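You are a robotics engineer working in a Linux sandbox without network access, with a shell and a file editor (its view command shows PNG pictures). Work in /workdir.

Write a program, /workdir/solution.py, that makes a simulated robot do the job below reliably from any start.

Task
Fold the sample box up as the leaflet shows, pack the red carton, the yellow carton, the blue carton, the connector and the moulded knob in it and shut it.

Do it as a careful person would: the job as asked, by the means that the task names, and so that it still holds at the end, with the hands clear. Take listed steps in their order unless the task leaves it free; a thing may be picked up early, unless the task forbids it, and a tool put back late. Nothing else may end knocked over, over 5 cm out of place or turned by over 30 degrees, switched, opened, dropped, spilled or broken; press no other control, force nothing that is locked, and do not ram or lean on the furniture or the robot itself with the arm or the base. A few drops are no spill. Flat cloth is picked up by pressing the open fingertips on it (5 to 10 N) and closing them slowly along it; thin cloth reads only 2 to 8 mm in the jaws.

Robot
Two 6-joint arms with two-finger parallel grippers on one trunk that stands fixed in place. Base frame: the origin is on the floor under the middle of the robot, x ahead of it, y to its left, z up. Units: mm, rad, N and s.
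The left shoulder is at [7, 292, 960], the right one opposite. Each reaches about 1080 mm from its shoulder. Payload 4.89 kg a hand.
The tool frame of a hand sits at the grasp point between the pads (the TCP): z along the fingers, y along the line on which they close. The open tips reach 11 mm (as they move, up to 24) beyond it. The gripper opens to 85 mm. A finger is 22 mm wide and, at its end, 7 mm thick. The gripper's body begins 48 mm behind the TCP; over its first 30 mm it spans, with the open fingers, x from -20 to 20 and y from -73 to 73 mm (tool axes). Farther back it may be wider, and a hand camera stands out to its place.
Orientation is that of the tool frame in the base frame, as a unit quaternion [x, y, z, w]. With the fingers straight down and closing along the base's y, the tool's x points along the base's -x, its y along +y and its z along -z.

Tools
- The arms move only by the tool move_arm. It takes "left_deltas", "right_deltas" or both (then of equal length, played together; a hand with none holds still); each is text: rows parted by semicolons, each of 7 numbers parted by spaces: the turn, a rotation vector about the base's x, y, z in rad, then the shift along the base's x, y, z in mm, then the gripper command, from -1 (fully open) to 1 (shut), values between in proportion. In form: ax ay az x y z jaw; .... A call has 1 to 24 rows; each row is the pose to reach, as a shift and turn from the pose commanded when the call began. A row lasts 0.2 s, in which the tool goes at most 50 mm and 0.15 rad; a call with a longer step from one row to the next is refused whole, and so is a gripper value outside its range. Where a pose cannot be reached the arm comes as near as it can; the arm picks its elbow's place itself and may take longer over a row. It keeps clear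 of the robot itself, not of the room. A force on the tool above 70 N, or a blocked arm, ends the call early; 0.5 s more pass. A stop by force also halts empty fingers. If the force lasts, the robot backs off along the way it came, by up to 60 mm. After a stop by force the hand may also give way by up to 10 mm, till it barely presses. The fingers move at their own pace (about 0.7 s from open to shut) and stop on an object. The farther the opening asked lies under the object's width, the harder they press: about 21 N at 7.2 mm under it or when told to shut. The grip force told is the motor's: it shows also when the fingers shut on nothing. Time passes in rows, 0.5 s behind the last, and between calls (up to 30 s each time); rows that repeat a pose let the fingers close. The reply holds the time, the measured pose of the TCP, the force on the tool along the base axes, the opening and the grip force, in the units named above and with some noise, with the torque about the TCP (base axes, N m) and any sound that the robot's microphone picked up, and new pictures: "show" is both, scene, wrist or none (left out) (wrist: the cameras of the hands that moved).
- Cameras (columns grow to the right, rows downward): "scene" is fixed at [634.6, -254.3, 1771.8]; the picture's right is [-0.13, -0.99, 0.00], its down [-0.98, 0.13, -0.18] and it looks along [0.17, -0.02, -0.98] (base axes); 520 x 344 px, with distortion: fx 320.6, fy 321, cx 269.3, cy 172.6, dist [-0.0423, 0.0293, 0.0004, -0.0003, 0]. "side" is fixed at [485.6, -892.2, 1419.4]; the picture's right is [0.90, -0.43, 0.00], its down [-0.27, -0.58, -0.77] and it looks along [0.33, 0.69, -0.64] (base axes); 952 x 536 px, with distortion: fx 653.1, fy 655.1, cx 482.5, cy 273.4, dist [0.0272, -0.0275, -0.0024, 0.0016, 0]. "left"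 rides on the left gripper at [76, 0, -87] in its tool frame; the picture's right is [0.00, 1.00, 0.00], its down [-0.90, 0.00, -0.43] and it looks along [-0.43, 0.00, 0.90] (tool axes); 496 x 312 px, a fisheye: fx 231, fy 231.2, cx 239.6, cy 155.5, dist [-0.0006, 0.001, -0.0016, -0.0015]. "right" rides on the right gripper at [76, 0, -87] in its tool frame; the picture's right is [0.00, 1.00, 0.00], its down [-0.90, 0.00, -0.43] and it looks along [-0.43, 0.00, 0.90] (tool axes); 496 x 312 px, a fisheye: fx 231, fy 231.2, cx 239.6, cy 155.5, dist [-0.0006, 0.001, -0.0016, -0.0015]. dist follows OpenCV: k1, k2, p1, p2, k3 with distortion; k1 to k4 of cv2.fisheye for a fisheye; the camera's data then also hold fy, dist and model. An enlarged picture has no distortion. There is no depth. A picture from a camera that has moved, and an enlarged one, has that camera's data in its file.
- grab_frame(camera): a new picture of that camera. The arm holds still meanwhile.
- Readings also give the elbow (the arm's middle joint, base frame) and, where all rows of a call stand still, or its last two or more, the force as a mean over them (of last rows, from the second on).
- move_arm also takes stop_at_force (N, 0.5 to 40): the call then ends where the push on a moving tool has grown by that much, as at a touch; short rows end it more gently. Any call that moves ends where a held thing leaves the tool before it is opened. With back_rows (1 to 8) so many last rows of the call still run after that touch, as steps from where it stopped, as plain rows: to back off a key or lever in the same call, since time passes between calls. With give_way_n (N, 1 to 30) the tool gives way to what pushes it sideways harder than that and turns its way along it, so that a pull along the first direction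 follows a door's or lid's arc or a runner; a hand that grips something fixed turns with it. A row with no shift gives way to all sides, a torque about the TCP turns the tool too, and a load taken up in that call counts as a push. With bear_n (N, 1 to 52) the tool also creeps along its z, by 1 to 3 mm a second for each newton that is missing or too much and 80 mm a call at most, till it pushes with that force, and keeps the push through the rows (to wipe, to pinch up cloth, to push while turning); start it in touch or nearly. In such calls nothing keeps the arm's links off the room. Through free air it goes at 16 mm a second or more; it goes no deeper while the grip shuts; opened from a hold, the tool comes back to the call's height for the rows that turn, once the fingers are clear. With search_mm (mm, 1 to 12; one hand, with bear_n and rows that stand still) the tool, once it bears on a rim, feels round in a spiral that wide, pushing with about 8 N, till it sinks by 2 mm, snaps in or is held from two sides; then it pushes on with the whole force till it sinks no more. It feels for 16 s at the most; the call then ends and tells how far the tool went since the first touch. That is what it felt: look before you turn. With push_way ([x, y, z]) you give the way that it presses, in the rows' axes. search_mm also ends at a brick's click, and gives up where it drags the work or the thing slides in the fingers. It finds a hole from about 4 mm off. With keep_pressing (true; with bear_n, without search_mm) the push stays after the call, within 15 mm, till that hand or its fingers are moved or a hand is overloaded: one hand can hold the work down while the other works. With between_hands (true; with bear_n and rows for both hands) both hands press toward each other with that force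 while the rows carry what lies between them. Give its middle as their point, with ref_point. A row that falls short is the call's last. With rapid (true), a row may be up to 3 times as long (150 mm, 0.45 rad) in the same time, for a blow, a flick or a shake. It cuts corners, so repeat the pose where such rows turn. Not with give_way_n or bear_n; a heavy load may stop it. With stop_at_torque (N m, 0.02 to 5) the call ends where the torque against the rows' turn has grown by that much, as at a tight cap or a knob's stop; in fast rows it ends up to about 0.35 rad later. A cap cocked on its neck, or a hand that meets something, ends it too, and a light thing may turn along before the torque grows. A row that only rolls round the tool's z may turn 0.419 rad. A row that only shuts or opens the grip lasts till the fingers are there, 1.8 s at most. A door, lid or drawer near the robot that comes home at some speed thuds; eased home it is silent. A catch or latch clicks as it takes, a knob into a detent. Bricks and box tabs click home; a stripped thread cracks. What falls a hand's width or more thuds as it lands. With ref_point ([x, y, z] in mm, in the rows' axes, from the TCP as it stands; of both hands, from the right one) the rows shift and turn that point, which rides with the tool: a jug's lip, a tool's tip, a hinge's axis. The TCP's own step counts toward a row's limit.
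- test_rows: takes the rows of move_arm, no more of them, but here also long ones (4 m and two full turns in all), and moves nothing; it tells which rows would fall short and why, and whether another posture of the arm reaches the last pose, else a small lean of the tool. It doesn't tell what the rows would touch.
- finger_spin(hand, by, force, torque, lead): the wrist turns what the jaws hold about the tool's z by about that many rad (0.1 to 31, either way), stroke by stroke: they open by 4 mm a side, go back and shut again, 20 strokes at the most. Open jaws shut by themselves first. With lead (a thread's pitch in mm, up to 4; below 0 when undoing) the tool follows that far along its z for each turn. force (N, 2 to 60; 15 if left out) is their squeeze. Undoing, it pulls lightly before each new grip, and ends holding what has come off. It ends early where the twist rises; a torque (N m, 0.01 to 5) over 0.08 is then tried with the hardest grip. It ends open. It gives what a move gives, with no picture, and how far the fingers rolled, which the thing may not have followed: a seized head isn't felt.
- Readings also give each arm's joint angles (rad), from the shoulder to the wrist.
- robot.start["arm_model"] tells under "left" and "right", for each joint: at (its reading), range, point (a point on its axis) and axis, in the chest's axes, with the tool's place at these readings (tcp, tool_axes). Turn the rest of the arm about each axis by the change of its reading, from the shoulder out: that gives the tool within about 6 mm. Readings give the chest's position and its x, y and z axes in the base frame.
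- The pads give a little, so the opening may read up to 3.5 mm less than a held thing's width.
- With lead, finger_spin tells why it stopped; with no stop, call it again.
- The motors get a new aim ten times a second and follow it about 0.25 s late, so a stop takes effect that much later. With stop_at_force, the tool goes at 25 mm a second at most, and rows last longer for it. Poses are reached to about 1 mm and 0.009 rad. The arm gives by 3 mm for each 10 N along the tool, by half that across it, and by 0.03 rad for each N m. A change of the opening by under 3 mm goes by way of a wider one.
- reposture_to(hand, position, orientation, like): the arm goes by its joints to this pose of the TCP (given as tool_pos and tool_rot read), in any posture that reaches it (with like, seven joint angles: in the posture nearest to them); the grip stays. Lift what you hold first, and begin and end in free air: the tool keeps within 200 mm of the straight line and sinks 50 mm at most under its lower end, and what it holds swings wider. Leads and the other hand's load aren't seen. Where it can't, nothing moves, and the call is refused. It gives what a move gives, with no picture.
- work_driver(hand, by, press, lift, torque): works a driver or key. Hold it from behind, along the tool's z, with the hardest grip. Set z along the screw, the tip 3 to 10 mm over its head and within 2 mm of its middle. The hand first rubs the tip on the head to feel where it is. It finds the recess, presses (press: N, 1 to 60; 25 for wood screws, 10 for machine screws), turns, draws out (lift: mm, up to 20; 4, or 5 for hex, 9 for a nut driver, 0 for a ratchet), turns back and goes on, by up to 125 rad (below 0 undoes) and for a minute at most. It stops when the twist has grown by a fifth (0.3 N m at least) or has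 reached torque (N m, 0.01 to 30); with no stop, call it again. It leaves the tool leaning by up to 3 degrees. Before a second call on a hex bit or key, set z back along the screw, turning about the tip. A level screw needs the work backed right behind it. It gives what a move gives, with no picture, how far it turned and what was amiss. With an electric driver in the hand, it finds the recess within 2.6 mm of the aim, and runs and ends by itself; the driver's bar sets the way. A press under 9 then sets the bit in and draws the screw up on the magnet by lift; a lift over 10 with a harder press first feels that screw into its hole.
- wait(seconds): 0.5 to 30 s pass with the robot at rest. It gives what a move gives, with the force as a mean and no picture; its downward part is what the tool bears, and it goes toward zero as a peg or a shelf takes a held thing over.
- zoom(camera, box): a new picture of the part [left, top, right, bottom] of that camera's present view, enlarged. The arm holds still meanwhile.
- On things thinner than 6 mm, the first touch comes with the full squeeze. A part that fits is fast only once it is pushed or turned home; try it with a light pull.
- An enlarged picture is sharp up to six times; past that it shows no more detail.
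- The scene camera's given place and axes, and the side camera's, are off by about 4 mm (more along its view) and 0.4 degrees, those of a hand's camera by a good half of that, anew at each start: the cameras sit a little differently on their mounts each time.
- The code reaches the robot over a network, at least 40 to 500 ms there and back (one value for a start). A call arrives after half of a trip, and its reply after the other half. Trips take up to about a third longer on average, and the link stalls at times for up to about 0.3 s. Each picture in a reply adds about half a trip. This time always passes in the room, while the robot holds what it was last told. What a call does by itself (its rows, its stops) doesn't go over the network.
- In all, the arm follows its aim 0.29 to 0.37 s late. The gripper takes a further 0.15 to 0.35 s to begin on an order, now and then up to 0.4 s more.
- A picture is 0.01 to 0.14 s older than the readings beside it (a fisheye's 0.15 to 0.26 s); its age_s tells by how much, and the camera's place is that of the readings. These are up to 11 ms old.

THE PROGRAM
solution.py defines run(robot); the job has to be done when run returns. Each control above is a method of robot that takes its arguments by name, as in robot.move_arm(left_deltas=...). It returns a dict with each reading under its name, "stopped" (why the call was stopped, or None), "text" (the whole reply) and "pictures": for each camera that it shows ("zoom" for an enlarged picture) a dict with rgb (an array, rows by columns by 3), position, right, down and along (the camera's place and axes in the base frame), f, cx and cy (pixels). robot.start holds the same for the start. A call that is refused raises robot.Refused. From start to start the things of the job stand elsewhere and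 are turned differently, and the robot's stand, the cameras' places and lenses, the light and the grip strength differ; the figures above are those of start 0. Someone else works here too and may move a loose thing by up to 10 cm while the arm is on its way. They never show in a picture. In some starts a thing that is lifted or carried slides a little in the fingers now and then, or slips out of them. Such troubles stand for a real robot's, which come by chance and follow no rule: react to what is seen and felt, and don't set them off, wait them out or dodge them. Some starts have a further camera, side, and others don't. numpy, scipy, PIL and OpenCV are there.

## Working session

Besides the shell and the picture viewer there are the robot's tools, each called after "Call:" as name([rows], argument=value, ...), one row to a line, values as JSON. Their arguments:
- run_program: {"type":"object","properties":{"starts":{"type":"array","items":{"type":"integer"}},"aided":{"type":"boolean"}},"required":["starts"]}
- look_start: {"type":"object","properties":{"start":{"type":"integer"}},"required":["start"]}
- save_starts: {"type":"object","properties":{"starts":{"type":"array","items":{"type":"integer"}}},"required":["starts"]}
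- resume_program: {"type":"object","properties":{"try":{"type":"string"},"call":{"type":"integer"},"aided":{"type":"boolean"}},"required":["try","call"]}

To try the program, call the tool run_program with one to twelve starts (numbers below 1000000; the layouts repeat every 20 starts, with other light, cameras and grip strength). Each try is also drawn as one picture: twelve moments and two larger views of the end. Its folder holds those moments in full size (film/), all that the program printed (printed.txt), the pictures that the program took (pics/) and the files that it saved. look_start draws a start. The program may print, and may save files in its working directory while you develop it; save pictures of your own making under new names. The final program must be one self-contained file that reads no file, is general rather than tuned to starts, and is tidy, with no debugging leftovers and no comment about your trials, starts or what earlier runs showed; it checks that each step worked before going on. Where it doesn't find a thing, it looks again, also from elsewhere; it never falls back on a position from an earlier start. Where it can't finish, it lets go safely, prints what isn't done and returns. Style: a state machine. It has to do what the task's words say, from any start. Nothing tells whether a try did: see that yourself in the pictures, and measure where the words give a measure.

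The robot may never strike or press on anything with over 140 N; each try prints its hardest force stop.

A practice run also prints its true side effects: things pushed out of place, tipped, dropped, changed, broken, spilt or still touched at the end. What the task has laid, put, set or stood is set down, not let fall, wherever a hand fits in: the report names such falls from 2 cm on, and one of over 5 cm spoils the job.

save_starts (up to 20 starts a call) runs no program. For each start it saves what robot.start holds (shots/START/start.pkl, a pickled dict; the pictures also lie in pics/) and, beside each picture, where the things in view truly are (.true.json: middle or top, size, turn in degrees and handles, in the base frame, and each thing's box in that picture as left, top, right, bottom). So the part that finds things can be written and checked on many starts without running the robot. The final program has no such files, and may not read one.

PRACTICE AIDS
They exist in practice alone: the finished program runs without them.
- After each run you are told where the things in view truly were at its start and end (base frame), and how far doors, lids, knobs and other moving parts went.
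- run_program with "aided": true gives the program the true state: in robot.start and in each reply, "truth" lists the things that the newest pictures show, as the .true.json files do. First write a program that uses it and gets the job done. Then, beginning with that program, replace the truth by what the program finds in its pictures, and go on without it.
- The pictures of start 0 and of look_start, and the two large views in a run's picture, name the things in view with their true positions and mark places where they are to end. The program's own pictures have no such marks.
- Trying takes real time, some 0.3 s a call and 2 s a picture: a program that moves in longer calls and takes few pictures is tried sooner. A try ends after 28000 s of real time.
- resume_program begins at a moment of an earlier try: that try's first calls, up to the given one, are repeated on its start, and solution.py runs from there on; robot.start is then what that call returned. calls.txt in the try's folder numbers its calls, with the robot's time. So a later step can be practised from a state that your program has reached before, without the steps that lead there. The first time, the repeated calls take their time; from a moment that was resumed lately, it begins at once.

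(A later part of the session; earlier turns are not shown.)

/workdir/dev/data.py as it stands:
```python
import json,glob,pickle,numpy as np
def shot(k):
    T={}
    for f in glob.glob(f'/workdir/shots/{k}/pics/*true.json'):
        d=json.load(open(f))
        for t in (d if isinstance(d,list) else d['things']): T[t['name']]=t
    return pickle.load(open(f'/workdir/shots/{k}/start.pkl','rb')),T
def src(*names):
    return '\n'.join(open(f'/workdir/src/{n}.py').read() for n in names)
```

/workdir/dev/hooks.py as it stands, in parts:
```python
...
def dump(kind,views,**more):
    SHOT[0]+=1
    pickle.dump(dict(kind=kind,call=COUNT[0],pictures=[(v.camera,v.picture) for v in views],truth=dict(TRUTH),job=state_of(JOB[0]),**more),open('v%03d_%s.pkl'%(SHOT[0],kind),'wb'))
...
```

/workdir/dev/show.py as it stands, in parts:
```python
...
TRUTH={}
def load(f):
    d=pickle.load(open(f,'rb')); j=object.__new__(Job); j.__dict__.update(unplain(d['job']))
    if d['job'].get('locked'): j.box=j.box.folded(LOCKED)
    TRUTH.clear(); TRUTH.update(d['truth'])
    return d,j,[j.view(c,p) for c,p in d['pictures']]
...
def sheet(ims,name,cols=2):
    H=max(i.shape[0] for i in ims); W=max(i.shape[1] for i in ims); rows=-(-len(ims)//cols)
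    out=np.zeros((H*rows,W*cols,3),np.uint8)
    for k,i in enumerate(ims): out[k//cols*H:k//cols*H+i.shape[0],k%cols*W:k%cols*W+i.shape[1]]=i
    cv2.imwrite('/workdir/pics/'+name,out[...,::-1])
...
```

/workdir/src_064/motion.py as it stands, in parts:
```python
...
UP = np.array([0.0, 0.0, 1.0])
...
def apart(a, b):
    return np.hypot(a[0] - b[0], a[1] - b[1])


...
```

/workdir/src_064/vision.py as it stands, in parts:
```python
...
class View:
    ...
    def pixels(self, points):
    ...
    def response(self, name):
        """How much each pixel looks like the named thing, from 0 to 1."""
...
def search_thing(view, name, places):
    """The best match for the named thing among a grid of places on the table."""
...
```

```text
truly, at the end (base frame, mm): sample box middle [666.0, -200.0, 741.0], turned 90.0 degrees; red carton middle [646.0, -149.0, 751.0], turned 90.0 degrees; sample box inside top [664.0, -200.0, 743.0], turned 90.0 degrees; yellow carton middle [620.0, -191.0, 751.0], turned -99.0 degrees; blue carton middle [649.0, -253.0, 751.0], turned 89.0 degrees; connector middle [689.0, -173.0, 752.0], turned 90.0 degrees; moulded knob middle [686.0, -238.0, 751.0], turned 46.0 degrees; sample box wall top middle [727.0, -200.0, 783.0], turned to 84.3 degrees (shut 90.0, open 0.0); sample box left front ear middle [727.0, -261.0, 762.0], turned to 89.5 degrees (shut 90.0, open 0.0); sample box left side middle [666.0, -287.0, 762.0], turned to 88.9 degrees (shut 90.0, open 0.0); sample box inner wall middle [723.0, -200.0, 763.0], turned to 94.7 degrees (shut 90.0, open 0.0); sample box front wall middle [730.0, -200.0, 762.0], turned to 89.3 degrees (shut 90.0, open 0.0); sample box left back ear middle [606.0, -263.0, 762.0], turned to 91.3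 degrees (shut 90.0, open 0.0); sample box left lid wing middle [528.0, -282.0, 814.0], turned to 88.2 degrees (shut 90.0, open 0.0); sample box right front ear middle [727.0, -138.0, 762.0], turned to 89.5 degrees (shut 90.0, open 0.0); sample box back wall middle [585.0, -200.0, 754.0], turned to 36.3 degrees (shut 90.0, open 0.0)
truly, parts that move: sample box left front ear turns from 90 (shut) to 0 (open) degrees: -0 at the start, -1.7 to 138.7 on the way, 89.5 at the end; sample box right front ear turns from 90 (shut) to 0 (open) degrees: -0 at the start, -8.9 to 138.1 on the way, 89.5 at the end; sample box right side turns from 90 (shut) to 0 (open) degrees: 0 at the start, -0.1 to 138.6 on the way, 88.9 at the end; sample box right back ear turns from 90 (shut) to 0 (open) degrees: 0 at the start, -8.9 to 157.2 on the way, 90.3 at the end; sample box inner wall turns from 90 (shut) to 0 (open) degrees: 0 at the start, 0 to 122 on the way, 94.7 at the end; sample box left side turns from 90 (shut) to 0 (open) degrees: 0 at the start, -0.2 to 135.1 on the way, 88.9 at the end; sample box wall top turns from 90 (shut) to 0 (open) degrees: -0 at the start, -0.1 to 90 on the way, 84.3 at the end; sample box front wall turns from 90 (shut) to 0 (open) degrees: -0 at the start, -0.1 to 91.2 on the way, 89.3 at the end
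Trouble in packing the things: injected drop
Trouble in packing the things: injected drop
Trouble in packing the things: injected drop
Trouble in packing the things: the blue carton lay where the jaws could not take it
Trouble in packing the things: the blue carton lay where the jaws could not take it
Trouble in packing the things: injected drop
Trouble in packing the things: the connector lay where the jaws could not take it
Trouble in packing the things: the connector lay where the jaws could not take it
Trouble in packing the things: the yellow carton lay where the jaws could not take it
Trouble in packing the things: the connector lay where the jaws could not take it
Trouble in packing the things: the yellow carton lay where the jaws could not take it
Trouble in packing the things: the yellow carton lay where the jaws could not take it
Trouble in packing the things: the yellow carton lay where the jaws could not take it
Trouble in packing the things: the yellow carton lay where the jaws could not take it
Trouble in packing the things: the yellow carton lay where the jaws could not take it
Trouble in packing the things: the yellow carton lay where the jaws could not take it
Trouble in packing the things: the yellow carton lay where the jaws could not take it
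Trouble in packing the things: the yellow carton lay where the jaws could not take it
Trouble in packing the things: the connector lay where the jaws could not take it
Trouble in packing the things: injected drop
Trouble in packing the things: the moulded knob lay where the jaws could not take it
Not done: packing the things, shutting the lid, pressing the front wall down.

start 658: the program ran to its end; ended at 1187 s after 430 calls; force stops 0; side effects: none; picture: runs/064_start658/film.png
truly, at the start (base frame, mm): sample box middle [761.0, -170.0, 741.0], turned -80.0 degrees; red carton middle [827.0, -418.0, 748.0], turned 134.0 degrees; sample box inside top [763.0, -170.0, 743.0], turned -80.0 degrees; yellow carton middle [730.0, -435.0, 748.0], turned -158.0 degrees; blue carton middle [920.0, -506.0, 748.0], turned -55.0 degrees; connector middle [756.0, 82.0, 748.0], turned 128.0 degrees; moulded knob middle [640.0, 8.0, 748.0], turned -28.0 degrees; sample box left front ear middle [657.0, -81.0, 741.0], turned to -0.0 degrees (shut 90.0, open 0.0); sample box left side middle [741.0, -65.0, 741.0], turned to 0.0 degrees (shut 90.0, open 0.0); sample box inner wall middle [631.0, -194.0, 741.0], turned to 0.0 degrees (shut 90.0, open 0.0); sample box right front ear middle [696.0, -291.0, 741.0], turned to -0.0 degrees (shut 90.0, open 0.0); sample box wall top middle [654.0, -190.0, 741.0], turned to -0.0 degrees (shut 90.0, open 0.0); sample box left back ear middle [824.0, -50.0, 741.0], turned to 0.0 degrees (shut 90.0, open 0.0); sample box front wall middle [678.0, -186.0, 741.0], turned to -0.0 degrees (shut 90.0, open 0.0); black thumb nut middle [812.0, 314.0, 754.0], turned -180.0 degrees; spacer sleeve middle [863.0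, 264.0, 756.0], turned -90.0 degrees
truly, at the end (base frame, mm): sample box middle [758.0, -169.0, 741.0], turned 89.0 degrees; red carton middle [745.0, -116.0, 751.0], turned -89.0 degrees; sample box inside top [757.0, -169.0, 743.0], turned 89.0 degrees; yellow carton middle [740.0, -172.0, 751.0], turned -90.0 degrees; blue carton middle [736.0, -217.0, 751.0], turned -92.0 degrees; connector middle [785.0, -141.0, 751.0], turned 89.0 degrees; moulded knob middle [781.0, -208.0, 751.0], turned -131.0 degrees; sample box left back ear middle [697.0, -232.0, 762.0], turned to 89.5 degrees (shut 90.0, open 0.0); sample box back wall middle [693.0, -169.0, 762.0], turned to 87.1 degrees (shut 90.0, open 0.0); sample box left lid wing middle [752.0, -252.0, 764.0], turned to 88.3 degrees (shut 90.0, open 0.0); sample box left side middle [758.0, -256.0, 762.0], turned to 89.7 degrees (shut 90.0, open 0.0); sample box lid middle [751.0, -169.0, 780.0], turned to 95.7 degrees (shut 90.0, open 0.0); sample box right back ear middle [698.0, -105.0, 762.0], turned to 89.5 degrees (shut 90.0, open 0.0)
truly, parts that move: sample box left front ear turns from 90 (shut) to 0 (open) degrees: -0 at the start, -10 to 141 on the way, 89.5 at the end; sample box left side turns from 90 (shut) to 0 (open) degrees: 0 at the start, -0.1 to 139 on the way, 89.7 at the end; sample box inner wall turns from 90 (shut) to 0 (open) degrees: 0 at the start, 0 to 105 on the way, 89.2 at the end; sample box right front ear turns from 90 (shut) to 0 (open) degrees: -0 at the start, -16.1 to 141.2 on the way, 89.5 at the end; sample box wall top turns from 90 (shut) to 0 (open) degrees: -0 at the start, -0 to 92.7 on the way, 91.5 at the end; sample box left back ear turns from 90 (shut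) to 0 (open) degrees: 0 at the start, -10 to 159.2 on the way, 89.5 at the end; sample box front wall turns from 90 (shut) to 0 (open) degrees: -0 at the start, -1.5 to 91.5 on the way, 89.4 at the end; sample box right side turns from 90 (shut) to 0 (open) degrees: 0 at the start, 0 to 141.6 on the way, 89.7 at the end
Trouble in packing the things: injected drop
Trouble in packing the things: the red carton is not in the jaws
Trouble in packing the things: injected drop
Trouble in packing the things: the red carton lay where the jaws could not take it
Trouble in packing the things: injected drop
Trouble in packing the things: the red carton does not lie as it seemed to
Trouble in packing the things: the red carton lay where the jaws could not take it
Trouble in packing the things: the red carton does not lie as it seemed to
Trouble in packing the things: the red carton lay where the jaws could not take it
Trouble in packing the things: the red carton lay where the jaws could not take it
Trouble in packing the things: the red carton lay where the jaws could not take it
Trouble in packing the things: injected drop
Trouble in packing the things: injected drop
The box is folded, packed and shut.

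start 659: the program ran to its end; ended at 1078 s after 391 calls; force stops 0; side effects: none; picture: runs/064_start659/film.png
truly, at the start (base frame, mm): sample box middle [759.0, -222.0, 741.0], turned -117.0 degrees; red carton middle [872.0, -517.0, 748.0], turned 37.0 degrees; sample box inside top [761.0, -223.0, 743.0], turned -117.0 degrees; yellow carton middle [784.0, -484.0, 748.0], turned -94.0 degrees; blue carton middle [972.0, -501.0, 748.0], turned -1.0 degrees; connector middle [912.0, -39.0, 748.0], turned -151.0 degrees; moulded knob middle [832.0, -60.0, 748.0], turned -173.0 degrees; sample box right front ear middle [634.0, -278.0, 741.0], turned to -0.0 degrees (shut 90.0, open 0.0); sample box right side middle [711.0, -317.0, 741.0], turned to 0.0 degrees (shut 90.0, open 0.0); sample box right back ear middle [786.0, -355.0, 741.0], turned to 0.0 degrees (shut 90.0, open 0.0); sample box left front ear middle [731.0, -87.0, 741.0], turned to -0.0 degrees (shut 90.0, open 0.0); sample box inner wall middle [642.0, -162.0, 741.0], turned to 0.0 degrees (shut 90.0, open 0.0); sample box wall top middle [663.0, -173.0, 741.0], turned to -0.0 degrees (shut 90.0, open 0.0); sample box front wall middle [684.0, -184.0, 741.0], turned to -0.0 degrees (shut 90.0, open 0.0); black thumb nut middle [812.0, 264.0, 754.0], turned -180.0 degrees
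truly, at the end (base frame, mm): sample box middle [758.0, -171.0, 741.0], turned 89.0 degrees; red carton middle [740.0, -120.0, 758.0], turned 88.0 degrees; sample box inside top [756.0, -171.0, 743.0], turned 89.0 degrees; yellow carton middle [741.0, -172.0, 751.0], turned 89.0 degrees; blue carton middle [739.0, -223.0, 751.0], turned 89.0 degrees; connector middle [775.0, -143.0, 751.0], turned -91.0 degrees; moulded knob middle [781.0, -210.0, 751.0], turned 146.0 degrees; sample box left back ear middle [696.0, -234.0, 762.0], turned to 89.3 degrees (shut 90.0, open 0.0); sample box left lid wing middle [752.0, -254.0, 767.0], turned to 87.2 degrees (shut 90.0, open 0.0); sample box left side middle [757.0, -258.0, 762.0], turned to 89.4 degrees (shut 90.0, open 0.0)
truly, parts that move: sample box right front ear turns from 90 (shut) to 0 (open) degrees: -0 at the start, -4.2 to 141.6 on the way, 89.5 at the end; sample box right side turns from 90 (shut) to 0 (open) degrees: 0 at the start, -0.1 to 136.4 on the way, 89.4 at the end; sample box right back ear turns from 90 (shut) to 0 (open) degrees: 0 at the start, -4.2 to 156 on the way, 89.3 at the end; sample box left front ear turns from 90 (shut) to 0 (open) degrees: -0 at the start, -5.7 to 141.1 on the way, 89.5 at the end; sample box inner wall turns from 90 (shut) to 0 (open) degrees: 0 at the start, 0 to 122.5 on the way, 91.3 at the end; sample box wall top turns from 90 (shut) to 0 (open) degrees: -0 at the start, -0 to 89.5 on the way, 89.3 at the end; sample box front wall turns from 90 (shut) to 0 (open) degrees: -0 at the start, -0.1 to 91.8 on the way, 89.3 at the end; sample box back wall turns from 90 (shut) to 0 (open) degrees: -0 at the start, -0.2 to 90.7 on the way, 89 at the end
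Trouble in packing the things: injected drop
Trouble in packing the things: the red carton lay where the jaws could not take it
Trouble in packing the things: the red carton lay where the jaws could not take it
Trouble in packing the things: injected drop
Trouble in packing the things: injected drop
Trouble in packing the things: the blue carton lay where the jaws could not take it
Trouble in packing the things: the blue carton does not lie as it seemed to
Trouble in packing the things: the blue carton lay where the jaws could not take it
Trouble in packing the things: the blue carton lay where the jaws could not take it
Trouble in packing the things: injected drop
Trouble in packing the things: injected drop
The box is folded, packed and shut.
```

```bash
cd /workdir && grep -n -E "fit v|INJECT|SETBACK|---- call" runs/064_start656/log.txt | sed -n '/pack/,$p' | cut -c1-150 | grep -E "yellow|INJECT|SETBACK|pack" | sed -n 1,110p
```

```text
210:## ---- call 139 t400 pack
220:## INJECT drop red carton row 11 of 26 [-80.3 -72.4  55. ]
223:## SETBACK Setback('injected drop') [1771, 1564, 1805, 1468, 1820]
227:## ---- call 150 t428 pack
248:## ---- call 165 t466 pack
257:## 169 fit v60 q0.56 yellow carton [ 684.7 -393.   739.5] size (42, 30, 17) err [ 0.7 -1. ] 1 tilt 0
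259:## 170 fit v61 q0.66 yellow carton [ 683.7 -391.9  739.5] size (42, 30, 17) err [-0.3  0.1] 1 tilt 0
263:## INJECT drop yellow carton row 6 of 9 [-35.   11.7  55. ]
266:## SETBACK Setback('injected drop') [1771, 1564, 1805, 1468, 1820]
270:## ---- call 178 t498 pack
283:## 185 fit v68 q0.67 yellow carton [ 660.9 -231.4  742.5] size (42, 30, 17) err [ 1.9 -0.4] -0 tilt 0
285:## 186 fit v69 q0.63 yellow carton [ 659.  -226.   742.5] size (42, 30, 17) err [0. 5.] -0 tilt 0
294:## ---- call 194 t536 pack
302:## 197 fit v74 q0.71 yellow carton [ 652.9 -205.2  742.5] size (42, 30, 17) err [-0.1 -0.2] -1 tilt 0
311:## INJECT drop blue carton row 10 of 18 [-96.5 -47.5  55. ]
314:## SETBACK Setback('injected drop') [1771, 1564, 1805, 1468, 1820]
318:## ---- call 207 t566 pack
326:## 210 fit v82 q0.66 yellow carton [ 653.5 -204.8  742.5] size (42, 30, 17) err [0.5 0.2] -1 tilt 0
335:## SETBACK Setback('the blue carton lay where the jaws could not take it') [1771, 1554, 1441]
338:## ---- call 218 t597 pack
346:## 221 fit v89 q0.72 yellow carton [ 654.1 -205.4  742.5] size (42, 30, 17) err [ 0.1 -0.4] -1 tilt 0
353:## ---- call 224 t613 pack
361:## 227 fit v98 q0.70 yellow carton [ 654.4 -204.8  742.5] size (42, 30, 17) err [0.4 0.2] -1 tilt 0
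369:## SETBACK Setback('the blue carton lay where the jaws could not take it') [1771, 1554, 1441]
371:## ---- call 233 t638 pack
379:## 236 fit v105 q0.69 yellow carton [ 654.3 -205.2  742.5] size (42, 30, 17) err [ 0.3 -0.2] -1 tilt 0
394:## ---- call 247 t675 pack
402:## 250 fit v113 q0.69 yellow carton [ 655.  -205.5  742.5] size (42, 30, 17) err [ 1.  -0.5] -1 tilt 0
413:## INJECT drop connector row 18 of 23 [ 46.7 -26.1  55. ]
416:## SETBACK Setback('injected drop') [1771, 1564, 1805, 1468, 1820]
420:## ---- call 260 t710 pack
428:## 263 fit v123 q0.69 yellow carton [ 655.  -205.2  742.5] size (42, 30, 17) err [ 1.  -0.2] -1 tilt 0
444:## SETBACK Setback('the connector lay where the jaws could not take it') [1771, 1554, 1441]
446:## ---- call 274 t748 pack
454:## 277 fit v134 q0.64 yellow carton [ 654.8 -204.9  742.5] size (42, 30, 17) err [0.8 0.1] -1 tilt 0
468:## SETBACK Setback('the connector lay where the jaws could not take it') [1771, 1554, 1441]
470:## ---- call 285 t777 pack
479:## ---- call 291 t791 pack
487:## 294 fit v147 q0.38 yellow carton [ 692.7 -205.2  742.5] size (42, 17, 30) err [38.7 -0.2] -19 tilt 0
494:## 295 fit v153 q0.49 yellow carton [ 693.7 -205.1  742.5] size (42, 17, 30) err [39.7 -0.1] -19 tilt 0
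501:## SETBACK Setback('the yellow carton lay where the jaws could not take it') [1771, 1554, 1441]
503:## ---- call 302 t821 pack
511:## 305 fit v158 q0.71 yellow carton [ 642.5 -202.   742.5] size (42, 30, 17) err [1.5 0. ] -0 tilt 0
525:## SETBACK Setback('the connector lay where the jaws could not take it') [1771, 1554, 1441]
527:## ---- call 313 t850 pack
535:## 316 fit v169 q0.42 yellow carton [ 672.7 -195.7  742.5] size (42, 30, 17) err [32.7  6.3] 8 tilt 0
542:## 317 fit v175 q0.76 yellow carton [ 640.6 -202.   742.5] size (42, 30, 17) err [ 0.6 -0. ] -0 tilt 0
549:## SETBACK Setback('the yellow carton lay where the jaws could not take it') [1771, 1554, 1441]
552:## ---- call 325 t881 pack
560:## 328 fit v180 q0.36 yellow carton [ 676.2 -196.7  742.5] size (42, 17, 30) err [47.2 -5.7] 10 tilt 0
567:## 329 fit v186 q0.37 yellow carton [ 672.8 -196.5  742.5] size (42, 17, 30) err [43.8 -5.5] 9 tilt 0
574:## SETBACK Setback('the yellow carton lay where the jaws could not take it') [1771, 1554, 1441]
577:## ---- call 337 t912 pack
585:## 340 fit v191 q0.57 yellow carton [ 626.5 -190.8  742.5] size (42, 30, 17) err [0.5 0.2] 2 tilt 0
592:## 341 fit v197 q0.78 yellow carton [ 627.  -191.   742.5] size (42, 30, 17) err [1. 0.] 0 tilt 0
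599:## SETBACK Setback('the yellow carton lay where the jaws could not take it') [1771, 1554, 1441]
602:## ---- call 349 t942 pack
611:## ---- call 355 t957 pack
619:## 358 fit v204 q0.61 yellow carton [ 625.9 -202.7  742.5] size (42, 30, 17) err [1.9 0.3] 4 tilt 0
626:## 359 fit v210 q0.78 yellow carton [ 625.9 -202.2  742.5] size (42, 30, 17) err [1.9 0.8] 0 tilt 0
633:## SETBACK Setback('the yellow carton lay where the jaws could not take it') [1771, 1554, 1441]
636:## ---- call 367 t988 pack
644:## 370 fit v215 q0.58 yellow carton [ 622.9 -216.   742.5] size (42, 30, 17) err [-0.1 -0. ] -1 tilt 0
651:## 371 fit v221 q0.76 yellow carton [ 624.2 -215.8  742.5] size (42, 30, 17) err [1.2 0.2] -1 tilt 0
658:## SETBACK Setback('the yellow carton lay where the jaws could not take it') [1771, 1554, 1441]
661:## ---- call 379 t1020 pack
669:## 382 fit v226 q0.52 yellow carton [ 625.5 -203.1  742.5] size (42, 30, 17) err [ 3.5 -1.1] 1 tilt 0
676:## 383 fit v232 q0.67 yellow carton [ 624.8 -202.   742.5] size (42, 30, 17) err [2.8 0. ] 2 tilt 0
683:## SETBACK Setback('the yellow carton lay where the jaws could not take it') [1771, 1554, 1441]
685:## ---- call 390 t1049 pack
693:## 393 fit v237 q0.54 yellow carton [ 622.5 -216.8  742.5] size (42, 30, 17) err [ 0.5 -0.8] -3 tilt 0
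700:## 394 fit v243 q0.71 yellow carton [ 623.7 -216.   742.5] size (42, 30, 17) err [1.7 0. ] -1 tilt 0
707:## SETBACK Setback('the yellow carton lay where the jaws could not take it') [1771, 1554, 1441]
710:## ---- call 402 t1081 pack
718:## 405 fit v248 q0.69 yellow carton [ 625.9 -204.   742.5] size (42, 30, 17) err [0.9 0. ] 2 tilt 0
725:## 406 fit v254 q0.82 yellow carton [ 626.2 -203.8  742.5] size (42, 30, 17) err [1.2 0.2] 0 tilt 0
732:## SETBACK Setback('the yellow carton lay where the jaws could not take it') [1771, 1554, 1441]
735:## ---- call 414 t1112 pack
744:## ---- call 420 t1126 pack
752:## 423 fit v261 q0.59 yellow carton [ 620.2 -190.2  742.5] size (42, 30, 17) err [ 0.2 -0.2] -1 tilt 0
766:## SETBACK Setback('the connector lay where the jaws could not take it') [1771, 1554, 1441]
769:## ---- call 432 t1157 pack
777:## 435 fit v272 q0.70 yellow carton [ 620.1 -190.8  742.5] size (42, 30, 17) err [0.1 0.2] -1 tilt 0
795:## ---- call 445 t1188 pack
803:## 448 fit v284 q0.69 yellow carton [ 620.1 -190.3  742.5] size (42, 30, 17) err [0.1 0.7] -1 tilt 0
816:## INJECT drop moulded knob row 8 of 12 [ 32.  -58.8  56.2]
819:## SETBACK Setback('injected drop') [1771, 1564, 1805, 1468, 1820]
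823:## ---- call 458 t1220 pack
831:## 461 fit v296 q0.71 yellow carton [ 620.2 -190.4  742.5] size (42, 30, 17) err [0.2 0.6] -1 tilt 0
847:## SETBACK Setback('the moulded knob lay where the jaws could not take it') [1771, 1554, 1441]
849:## ---- call 470 t1254 pack
857:## 473 fit v309 q0.73 yellow carton [ 620.2 -190.4  742.5] size (42, 30, 17) err [0.2 0.6] -1 tilt 0
```

View /workdir/runs/064_start656/film.png

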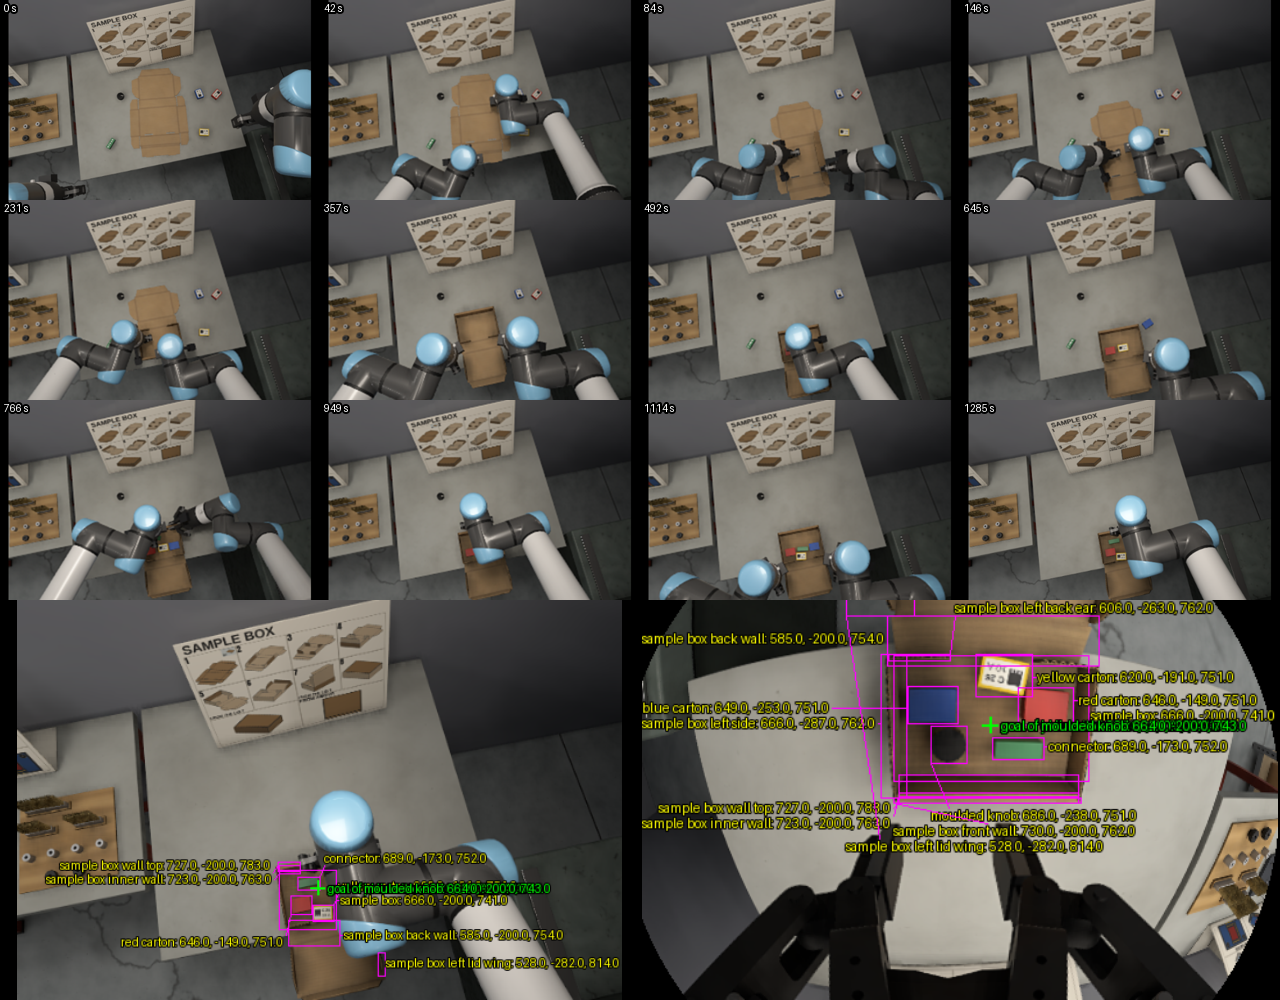

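```bash
cd /workdir && sed -n 470,575p runs/064_start656/log.txt | grep "^##" | cut -c1-150; cat dev/t_things.py; sed -n 1,110p src/vision.py
```

```text
## ---- call 285 t777 pack
## 286 look v141 q0.77 err [0.5 0.5] -0.4 z739.5 | seen Ls89 Rs89 LF89 RF89 LB88 RB88 fw89 wt89 iw89 bw37 tk36 Lw94 Rw94 | true Ls89 Rs89 LF90 RF90 LB
## 287 guard v142 gain -1323 ok true shift [-0.5 -0.5]
## ---- call 291 t791 pack
## 292 look v143 q0.77 err [ 1.2 -0.5] -0.3 z739.5 | seen Ls89 Rs89 LF89 RF89 LB88 RB88 fw89 wt89 iw89 bw37 tk35 Lw94 Rw94 | true Ls89 Rs89 LF90 RF90 
## 294 search v144 right q0.70 red carton [ 653.8 -148.6  742.5] size (42, 30, 17) err [0.8 0.4] 1 tilt 180
## 294 fit v145 q0.70 red carton [ 653.6 -148.7  742.5] size (42, 30, 17) err [0.6 0.3] -1 tilt 180
## 294 search v146 right q0.38 yellow carton [ 692.6 -205.2  742.5] size (42, 17, 30) err [38.6 -0.2] -19 tilt 0
## 294 fit v147 q0.38 yellow carton [ 692.7 -205.2  742.5] size (42, 17, 30) err [38.7 -0.2] -19 tilt 0
## 294 search v148 right q0.73 blue carton [ 653.6 -252.6  742.5] size (42, 30, 17) err [-0.4  0.4] 0 tilt 180
## 294 fit v149 q0.73 blue carton [ 653.6 -252.4  742.5] size (42, 30, 17) err [-0.4  0.6] 0 tilt 180
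## 294 search v150 right q0.45 connector [ 696.9 -205.   742.5] size (46, 18, 17) err [1.9 0. ] -5 tilt 0
## 294 fit v151 q0.45 connector [ 696.8 -205.   742.5] size (46, 18, 17) err [1.8 0. ] -5 tilt 0
## 295 search v152 right q0.49 yellow carton [ 693.7 -204.8  742.5] size (42, 17, 30) err [39.7  0.2] -17 tilt 0
## 295 fit v153 q0.49 yellow carton [ 693.7 -205.1  742.5] size (42, 17, 30) err [39.7 -0.1] -19 tilt 0
## SETBACK Setback('the yellow carton lay where the jaws could not take it') [1771, 1554, 1441]
## ---- call 302 t821 pack
## 303 look v154 q0.71 err [1.1 0.3] -0.1 z739.5 | seen Ls89 Rs89 LF89 RF89 LB88 RB88 fw89 wt89 iw89 bw37 tk36 Lw94 Rw94 | true Ls89 Rs89 LF90 RF90 LB
## 305 search v155 right q0.72 red carton [ 652.1 -148.8  742.5] size (42, 30, 17) err [1.1 0.2] 1 tilt 180
## 305 fit v156 q0.73 red carton [ 651.9 -148.6  742.5] size (42, 30, 17) err [0.9 0.4] -1 tilt 180
## 305 search v157 right q0.70 yellow carton [ 642.3 -202.   742.5] size (42, 30, 17) err [1.3 0. ] -0 tilt 0
## 305 fit v158 q0.71 yellow carton [ 642.5 -202.   742.5] size (42, 30, 17) err [1.5 0. ] -0 tilt 0
## 305 search v159 right q0.70 blue carton [ 653.1 -252.4  742.5] size (42, 30, 17) err [0.1 0.6] 0 tilt 180
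## 305 fit v160 q0.70 blue carton [ 653.1 -252.4  742.5] size (42, 30, 17) err [0.1 0.6] 0 tilt 180
## 305 search v161 right q0.43 connector [ 668.7 -195.8  742.5] size (46, 18, 17) err [-0.3  0.2] -3 tilt 0
## 305 fit v162 q0.44 connector [ 668.9 -195.6  742.5] size (46, 18, 17) err [-0.1  0.4] -3 tilt 0
## 306 search v163 right q0.41 connector [ 673.3 -196.2  742.5] size (46, 18, 17) err [ 4.3 -0.2] 6 tilt 0
## 306 fit v164 q0.41 connector [ 673.1 -196.4  742.5] size (46, 18, 17) err [ 4.1 -0.4] 6 tilt 0
## SETBACK Setback('the connector lay where the jaws could not take it') [1771, 1554, 1441]
## ---- call 313 t850 pack
## 314 look v165 q0.77 err [0.7 0. ] 0.0 z739.5 | seen Ls89 Rs89 LF89 RF89 LB88 RB88 fw89 wt89 iw89 bw37 tk35 Lw94 Rw95 | true Ls89 Rs89 LF90 RF90 LB9
## 316 search v166 right q0.71 red carton [ 650.6 -148.8  742.5] size (42, 30, 17) err [0.6 1.2] 1 tilt 180
## 316 fit v167 q0.71 red carton [ 650.4 -148.9  742.5] size (42, 30, 17) err [0.4 1.1] 1 tilt 180
## 316 search v168 right q0.42 yellow carton [ 672.9 -195.7  742.5] size (42, 30, 17) err [32.9  6.3] 8 tilt 0
## 316 fit v169 q0.42 yellow carton [ 672.7 -195.7  742.5] size (42, 30, 17) err [32.7  6.3] 8 tilt 0
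## 316 search v170 right q0.73 blue carton [ 652.  -252.4  742.5] size (42, 30, 17) err [-0.   0.6] 2 tilt 180
## 316 fit v171 q0.74 blue carton [ 652.2 -252.6  742.5] size (42, 30, 17) err [0.2 0.4] 2 tilt 180
## 316 search v172 right q0.42 connector [ 677.  -193.8  742.5] size (46, 18, 17) err [-0.   0.2] -2 tilt 90
## 316 fit v173 q0.42 connector [ 677.  -193.7  742.5] size (46, 18, 17) err [-0.   0.3] -2 tilt 90
## 317 search v174 right q0.75 yellow carton [ 640.6 -202.2  742.5] size (42, 30, 17) err [ 0.6 -0.2] -0 tilt 0
## 317 fit v175 q0.76 yellow carton [ 640.6 -202.   742.5] size (42, 30, 17) err [ 0.6 -0. ] -0 tilt 0
## SETBACK Setback('the yellow carton lay where the jaws could not take it') [1771, 1554, 1441]
## ---- call 325 t881 pack
## 326 look v176 q0.73 err [ 0.8 -0.7] 0.2 z739.5 | seen Ls89 Rs89 LF89 RF89 LB88 RB88 fw89 wt89 iw89 bw37 tk35 Lw94 Rw95 | true Ls89 Rs89 LF90 RF90 L
## 328 search v177 right q0.67 red carton [ 649.5 -148.3  742.5] size (42, 30, 17) err [0.5 1.7] -1 tilt 180
## 328 fit v178 q0.67 red carton [ 649.5 -148.3  742.5] size (42, 30, 17) err [0.5 1.7] -1 tilt 180
## 328 search v179 right q0.36 yellow carton [ 676.2 -194.   742.5] size (42, 17, 30) err [47.2 -3. ] 10 tilt 0
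## 328 fit v180 q0.36 yellow carton [ 676.2 -196.7  742.5] size (42, 17, 30) err [47.2 -5.7] 10 tilt 0
## 328 search v181 right q0.74 blue carton [ 650.8 -252.8  742.5] size (42, 30, 17) err [-0.2  0.2] -1 tilt 180
## 328 fit v182 q0.74 blue carton [ 651.  -252.8  742.5] size (42, 30, 17) err [0.  0.2] -1 tilt 180
## 328 search v183 right q0.44 connector [ 679.2 -194.1  742.5] size (46, 18, 17) err [ 3.2 -0.1] 0 tilt 90
## 328 fit v184 q0.45 connector [ 679.4 -194.   742.5] size (46, 18, 17) err [3.4 0. ] 0 tilt 90
## 329 search v185 right q0.36 yellow carton [ 672.8 -196.3  742.5] size (42, 17, 30) err [43.8 -5.3] 9 tilt 0
## 329 fit v186 q0.37 yellow carton [ 672.8 -196.5  742.5] size (42, 17, 30) err [43.8 -5.5] 9 tilt 0
## SETBACK Setback('the yellow carton lay where the jaws could not take it') [1771, 1554, 1441]
import sys; sys.path.insert(0,'/workdir/dev')
from show import *
from collections import defaultdict
res=defaultdict(list); ims=[]
for f in sorted(glob.glob('/workdir/runs/%s*/v*_search.pkl'%sys.argv[1])+glob.glob('/workdir/runs/%s*/v*_fit.pkl'%sys.argv[1])):
    d=pickle.load(open(f,'rb')); name=d.get('name') or d['guess'][2]['name']
    if sys.argv[2] not in name: continue
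    d,j,(v,)=load(f); T=TRUTH.get(name)
    if not T: continue
    if d['kind']=='search':
        c=d['places']; n=np.round([np.linalg.norm(c[0,-1]-c[0,0])/4,np.linalg.norm(c[-1,0]-c[0,0])/4]).astype(int)+1
        P=c[0,0]+np.linspace(0,1,n[0])[None,:,None]*(c[0,-1]-c[0,0])+np.linspace(0,1,n[1])[:,None,None]*(c[-1,0]-c[0,0])
        q,t=search_thing(v,name,P); kind=('wide '+('scene' if v.camera=='scene' else 'hand')) if n[0]>80 else 'near'
    else:
        g=unplain(d['guess']); q,t=fit_thing(v,g,8); kind='fit'
    e=apart(t.origin,T['centre']) if t else 999
    inbox=clearance(j.box.outlines()['floor'],[T['centre']])<0
    res[kind+(' in' if inbox else '')].append('%.0f%s'%(q*100,'!%.0f(%s:%s)'%(e,f.split('start')[1].split('/')[0],f.split('/v')[1][:3]) if e>4 else ''))
    if len(sys.argv)>3 and kind in('near','fit') and (e>4 or q<0.35) and len(ims)<12:
        ims+=[draw(v,None,[t] if t else [],1),np.repeat((v.response(name)*255).astype(np.uint8)[...,None],3,2)]
for k,v in res.items(): print(k,' '.join(v))
if ims: sheet(ims,'show.png',4)

# ---------------------------------------------------------------- seeing

class View:
    """A picture with its camera. Colours are relative to the table's; mount corrects the camera's given pose."""

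    def __init__(self, camera, picture, mount, table_points):
        self.camera, self.picture = camera, picture
        self.remount(mount)
        rgb = picture['rgb'].astype(np.float32) + 1
        self.size = np.array(rgb.shape[1::-1])
        self.colour = rgb / self.table_colour(rgb, table_points)
        self.brightness = self.colour.max(2)
        red, green, blue = self.colour.transpose(2, 0, 1)
        self.brown = red - blue
        self.card = np.clip(np.minimum(self.brown, 4 * (red - green) + 0.1) / (self.brightness + 0.1) / 0.25, 0, 1)
        self.evidence = (2 * self.card - 1) * (self.brightness > 0.25)

    def remount(self, mount):
        given = np.array([self.picture[k] for k in ('right', 'down', 'along')], float)
        self.position = self.picture['position'] + mount[:3] @ given
        self.axes = Rotation.from_rotvec(np.radians(mount[3:])).as_matrix() @ given

    def table_colour(self, rgb, table_points):
        pixels = self.pixels(table_points)
        pixels = pixels[self.shows(pixels)].astype(int)
        colours = rgb[pixels[:, 1], pixels[:, 0]] if len(pixels) > 30 else rgb[::4, ::4].reshape(-1, 3)
        colours = colours[colours[:, 1] > 0.7 * np.percentile(colours[:, 1], 90)]
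        warmth = np.log(colours[:, 0] / colours[:, 2])
        return np.median(colours[warmth < np.percentile(warmth, 15) + 0.15], 0)

    def pixels(self, points):
        x, y, z = np.moveaxis((np.asarray(points, float) - self.position) @ self.axes.T, -1, 0)
        lens, k = self.picture, self.picture.get('dist', np.zeros(5))
        if lens.get('model') == 'fisheye':
            r = np.hypot(x, y) + 1e-9
            angle = np.minimum(np.arctan2(r, z), 1.5)
            scale = angle * np.polyval([*k[3::-1], 1], angle ** 2) / r
            a, b = x * scale, y * scale
        else:
            a, b = np.clip(x / np.maximum(z, 1), -2, 2), np.clip(y / np.maximum(z, 1), -2, 2)
            r2 = a * a + b * b
            scale = np.polyval([k[4], k[1], k[0], 1], r2)
            a, b = (a * scale + 2 * k[2] * a * b + k[3] * (r2 + 2 * a * a),
                    b * scale + 2 * k[3] * a * b + k[2] * (r2 + 2 * b * b))
        return np.stack([lens['f'] * a + lens['cx'], lens.get('fy', lens['f']) * b + lens['cy']], -1)

    def shows(self, pixels, margin=2):
        return ((pixels >= margin) & (pixels <= self.size - 1 - margin)).all(-1)

    def onto_table(self, points, height):
        """Where the lines of sight through these points meet the table top."""
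        rays = points - self.position
        return self.position + rays * ((height - self.position[2]) / rays[..., 2:])

    def silhouette(self, box):
        mask = np.zeros(self.size[::-1], np.uint8)
        for offset in (-CARD / 2, CARD / 2):
            for outline in box.outlines(offset).values():
                ends = np.roll(outline, -1, 0)
                points = (outline[:, None] + (ends - outline)[:, None] * np.arange(6)[:, None] / 6).reshape(-1, 3)
                cv2.fillPoly(mask, [np.round(self.pixels(points) * 16).astype(np.int32)], 1, shift=4)
        return mask.astype(np.float32)

    def response(self, name):
        """How much each pixel looks like the named thing, from 0 to 1."""
        red, green, blue = self.colour.transpose(2, 0, 1)
        if 'knob' in name:
            around = cv2.morphologyEx(self.brightness, cv2.MORPH_CLOSE, np.ones((65, 65), np.uint8))
            grey = np.clip(2 - 8 * (self.brightness - self.colour.min(2)) / (self.brightness + 0.25), 0, 1)
            dark = np.clip((0.85 - self.brightness / around) / 0.4, 0, 1) * grey
            # The fingers are dark too, but belong to far larger patches.
            patches = ndimage.label((dark > 0.75) | (self.brightness < 0.2))[0]
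            large = (np.bincount(patches.ravel()) > 4000)[patches] & (patches > 0)
            return dark * ~ndimage.binary_dilation(large, iterations=4)
        amount = {'red carton': np.minimum(red - green, red + blue - 2 * green),
                  'yellow carton': 1.5 * np.minimum(green - blue - 1.8 * (red - green), red - blue),
                  'blue carton': np.minimum(blue - green, red + blue - 2 * green),
                  'connector': green - np.maximum(red, blue)}[name]
        return np.clip(amount / (self.brightness + 0.15) / 0.25, 0, 1)


def sample(image, pixels):
    values = ndimage.map_coordinates(image, [pixels[..., 1].ravel(), pixels[..., 0].ravel()], order=1)
    return values.reshape(pixels.shape[:-1])


def grid(frame, us, vs, z=0.0):
    """Points of a frame; rows go with v, columns with u."""
    u, v = np.meshgrid(us, vs)
    return frame.origin + np.stack([u, v, np.full(u.shape, z)], -1) @ frame.R.T


def search_box(view, box, span, trust=0.0):
    """The pose near the given one at which the box's silhouette best matches the card in the view;
    trust is what half a turn from the given pose costs."""
    cell, half = 5.0, 60
    steps = np.arange(-half - int(span / cell), half + int(span / cell) + 1) * cell
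    seen = sample(view.card, view.pixels(grid(Frame(box.origin, 0), steps, steps))).astype(np.float32)
    best = (-1.0, box)
    for yaw in np.arange(0, 360, 4.0):
        mask = np.zeros((2 * half + 1,) * 2, np.uint8)
        for outline in Box(box.origin, yaw, box.folds).outlines().values():
            cells = (view.onto_table(outline, box.origin[2]) - box.origin)[:, :2] / cell + half
            cv2.fillPoly(mask, [np.round(cells).astype(np.int32)], 1)
        band = cv2.dilate(mask, np.ones((9, 9), np.uint8)) - mask
        template = (mask / mask.sum() - band / band.sum()).astype(np.float32)
        _, score, _, (column, row) = cv2.minMaxLoc(cv2.matchTemplate(seen, template, cv2.TM_CCORR))
        score -= trust * abs(wrap(yaw - box.yaw)) / 180
        if score > best[0]:
```

```bash
cd /workdir && cat dev/show.py | head -60; cat > dev/t_y.py <<'Q'
import sys; sys.path.insert(0,'/workdir/dev')
from show import *
ims=[]
for n in sys.argv[2:]:
    f=glob.glob('/workdir/runs/%s/v%s_*.pkl'%(sys.argv[1],n))[0]
    d,j,(v,)=load(f)
    c=v.pixels(j.box.origin).astype(int); x0,y0=max(0,c[0]-100),max(0,c[1]-75); sl=np.s_[y0:y0+150,x0:x0+200]
    up=lambda a:cv2.resize(np.ascontiguousarray(a[sl]),None,fx=2,fy=2,interpolation=cv2.INTER_NEAREST)
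    g=lambda name:np.repeat((v.response(name)*255).astype(np.uint8)[...,None],3,2)
    ims+=[up(v.picture['rgb']),up(g('yellow carton')),up(g('connector'))]
    for name in ('yellow carton','connector'):
        p=v.pixels(np.array(TRUTH[name]['centre'])+UP*8).astype(int); print(n,name,np.round(v.colour[p[1]-1:p[1]+2,p[0]-1:p[0]+2].mean((0,1)),2).tolist())
sheet(ims,'show.png',3)
Q
python3 dev/t_y.py 064_start656 146 168 179; ls -la show.png /tmp/show.png 2>/dev/null
```

```text
import sys,pickle,glob; sys.path.insert(0,'/workdir/dev')
from data import *
exec(src('motion','model','vision','paths','job'))
def unplain(x):
    if isinstance(x,tuple) and len(x)==3 and isinstance(x[0],str) and x[0]=='@':
        o=object.__new__(globals()[x[1]]); o.__dict__.update({k:unplain(v) for k,v in x[2].items()}); return o
    if isinstance(x,dict): return {k:unplain(v) for k,v in x.items()}
    return x
h=open('/workdir/dev/hooks.py').read()
exec(h[h.index('SHORT='):h.index('_call=Arms')]); exec(h[h.index('def box_error'):h.index('_read_box=')])
np.set_printoptions(precision=1,suppress=True,linewidth=220)
TRUTH={}
def load(f):
    d=pickle.load(open(f,'rb')); j=object.__new__(Job); j.__dict__.update(unplain(d['job']))
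    if d['job'].get('locked'): j.box=j.box.folded(LOCKED)
    TRUTH.clear(); TRUTH.update(d['truth'])
    return d,j,[j.view(c,p) for c,p in d['pictures']]
def draw(v,box=None,things=(),scale=2,match=True):
    im=cv2.resize(v.picture['rgb'],None,fx=scale,fy=scale,interpolation=cv2.INTER_CUBIC).copy()
    P=lambda q:tuple(np.round((np.array(q)+0.5)*scale-0.5).astype(int))
    if box is not None:
        for q in v.pixels(placed_rim(box,slice(None),RIM_PLACES)): cv2.circle(im,P(q),1,(0,80,255),-1)
        if match:
            m=EdgeMatch(v,box,3); e=m.errors(box)
            for q,x in zip(m.seen,e): cv2.circle(im,P(q),1,(0,255,0) if abs(x)<3 else (255,0,0),-1)
    for t in things:
        for q in v.pixels(t.corners()): cv2.circle(im,P(q),1,(255,0,255),-1)
    return im
def sheet(ims,name,cols=2):
    H=max(i.shape[0] for i in ims); W=max(i.shape[1] for i in ims); rows=-(-len(ims)//cols)
    out=np.zeros((H*rows,W*cols,3),np.uint8)
    for k,i in enumerate(ims): out[k//cols*H:k//cols*H+i.shape[0],k%cols*W:k%cols*W+i.shape[1]]=i
    cv2.imwrite('/workdir/pics/'+name,out[...,::-1])
if __name__=='__main__':
    ims=[]
    for a in sys.argv[2:]:
        d,j,vs=load(glob.glob('/workdir/runs/%s/v%03d_*.pkl'%(sys.argv[1],int(a)))[0])
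        B=j.box
        if d['kind']=='look': B,q=read_box(vs,j.box,j.unsure); print(a,q,box_error(B))
        ims+=[draw(v,B,list(j.things.values()),1.7) for v in vs]
    sheet(ims,'show.png')
146 yellow carton [1.0700000524520874, 1.0499999523162842, 1.0499999523162842]
146 connector [1.0, 1.1399999856948853, 1.090000033378601]
168 yellow carton [1.0399999618530273, 1.0299999713897705, 1.0199999809265137]
168 connector [0.49000000953674316, 0.8299999833106995, 0.6100000143051147]
179 yellow carton [1.0299999713897705, 1.0099999904632568, 1.0099999904632568]
179 connector [0.49000000953674316, 0.8100000023841858, 0.6000000238418579]
```

View /workdir/pics/show.png

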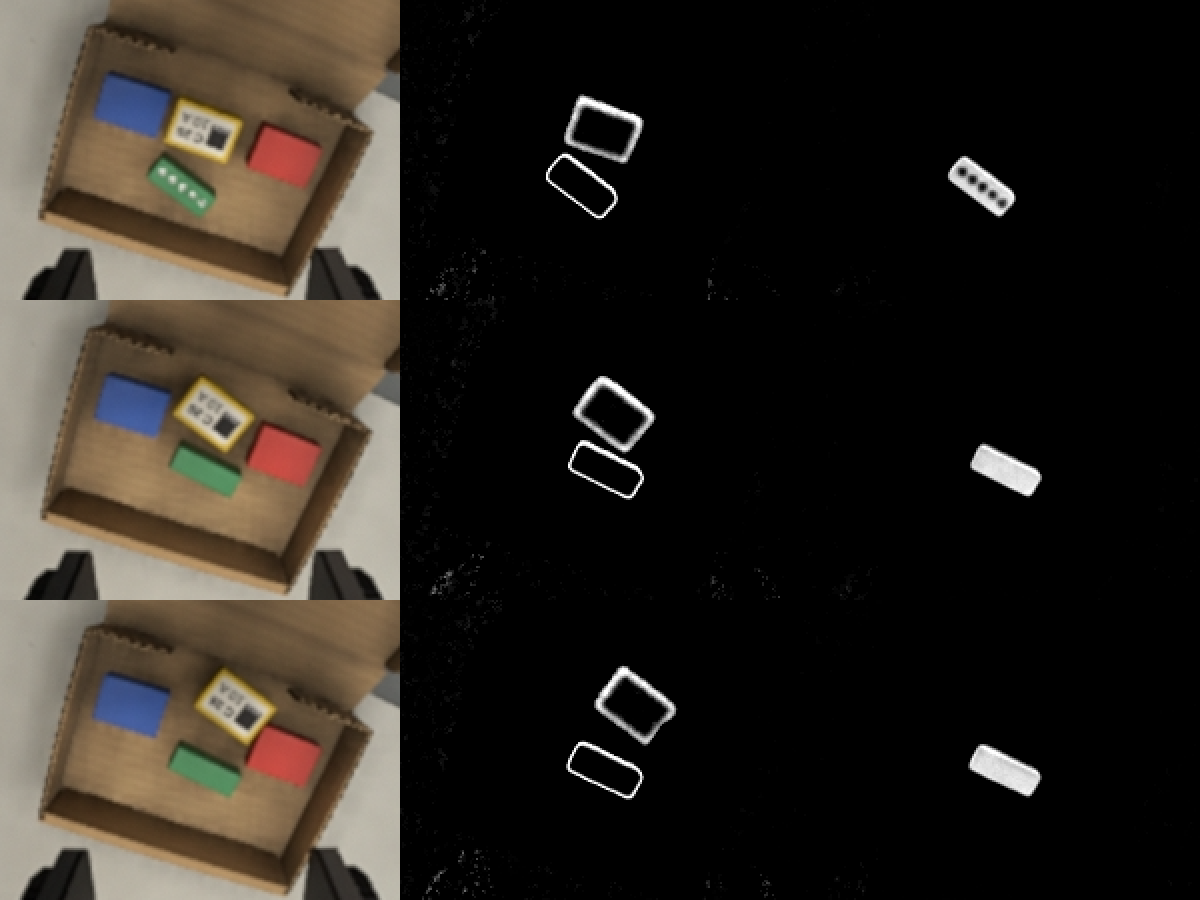

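```bash
cd /workdir && nproc && cat > dev/t_reg.py <<'Q'
import sys; sys.path.insert(0,'/workdir/dev')
from show import *
from multiprocessing import Pool
def one(f):
    d=pickle.load(open(f,'rb')); name=d.get('name')
    if not any(w in name for w in sys.argv[2].split(',')): return
    try: d,j,(v,)=load(f)
    except Exception as e: return
    T=TRUTH.get(name)
    if not T: return
    c=d['places']; n=np.round([np.linalg.norm(c[0,-1]-c[0,0])/4,np.linalg.norm(c[-1,0]-c[0,0])/4]).astype(int)+1
    P=c[0,0]+np.linspace(0,1,n[0])[None,:,None]*(c[0,-1]-c[0,0])+np.linspace(0,1,n[1])[:,None,None]*(c[-1,0]-c[0,0])
    q,t=search_thing(v,name,P); kind=('wide '+('scene' if v.camera=='scene' else 'hand')) if n[0]>80 else 'near' if n[0]>50 else 'box'
    within=np.linalg.norm((P-T['centre'])[...,:2],axis=-1).min()<4
    return (f[14:],name,kind,float(q),float(apart(t.origin,T['centre'])) if t else 999.,bool(within),T['tilt'])
if __name__=='__main__':
    fs=sorted(f for r in sys.argv[1].split(',') for f in glob.glob('/workdir/runs/%s*/v*_search.pkl'%r))
    with Pool() as p: R=[r for r in p.map(one,fs,16) if r]
    pickle.dump(R,open(sys.argv[3],'wb')); print(len(R))
Q
export OMP_NUM_THREADS=1 OPENBLAS_NUM_THREADS=1; time python3 dev/t_reg.py 055,059,062,064 yellow /tmp/y_old.pkl
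```

```text
2
763
real	1m2.519s
user	1m38.206s
sys	0m3.779s
```

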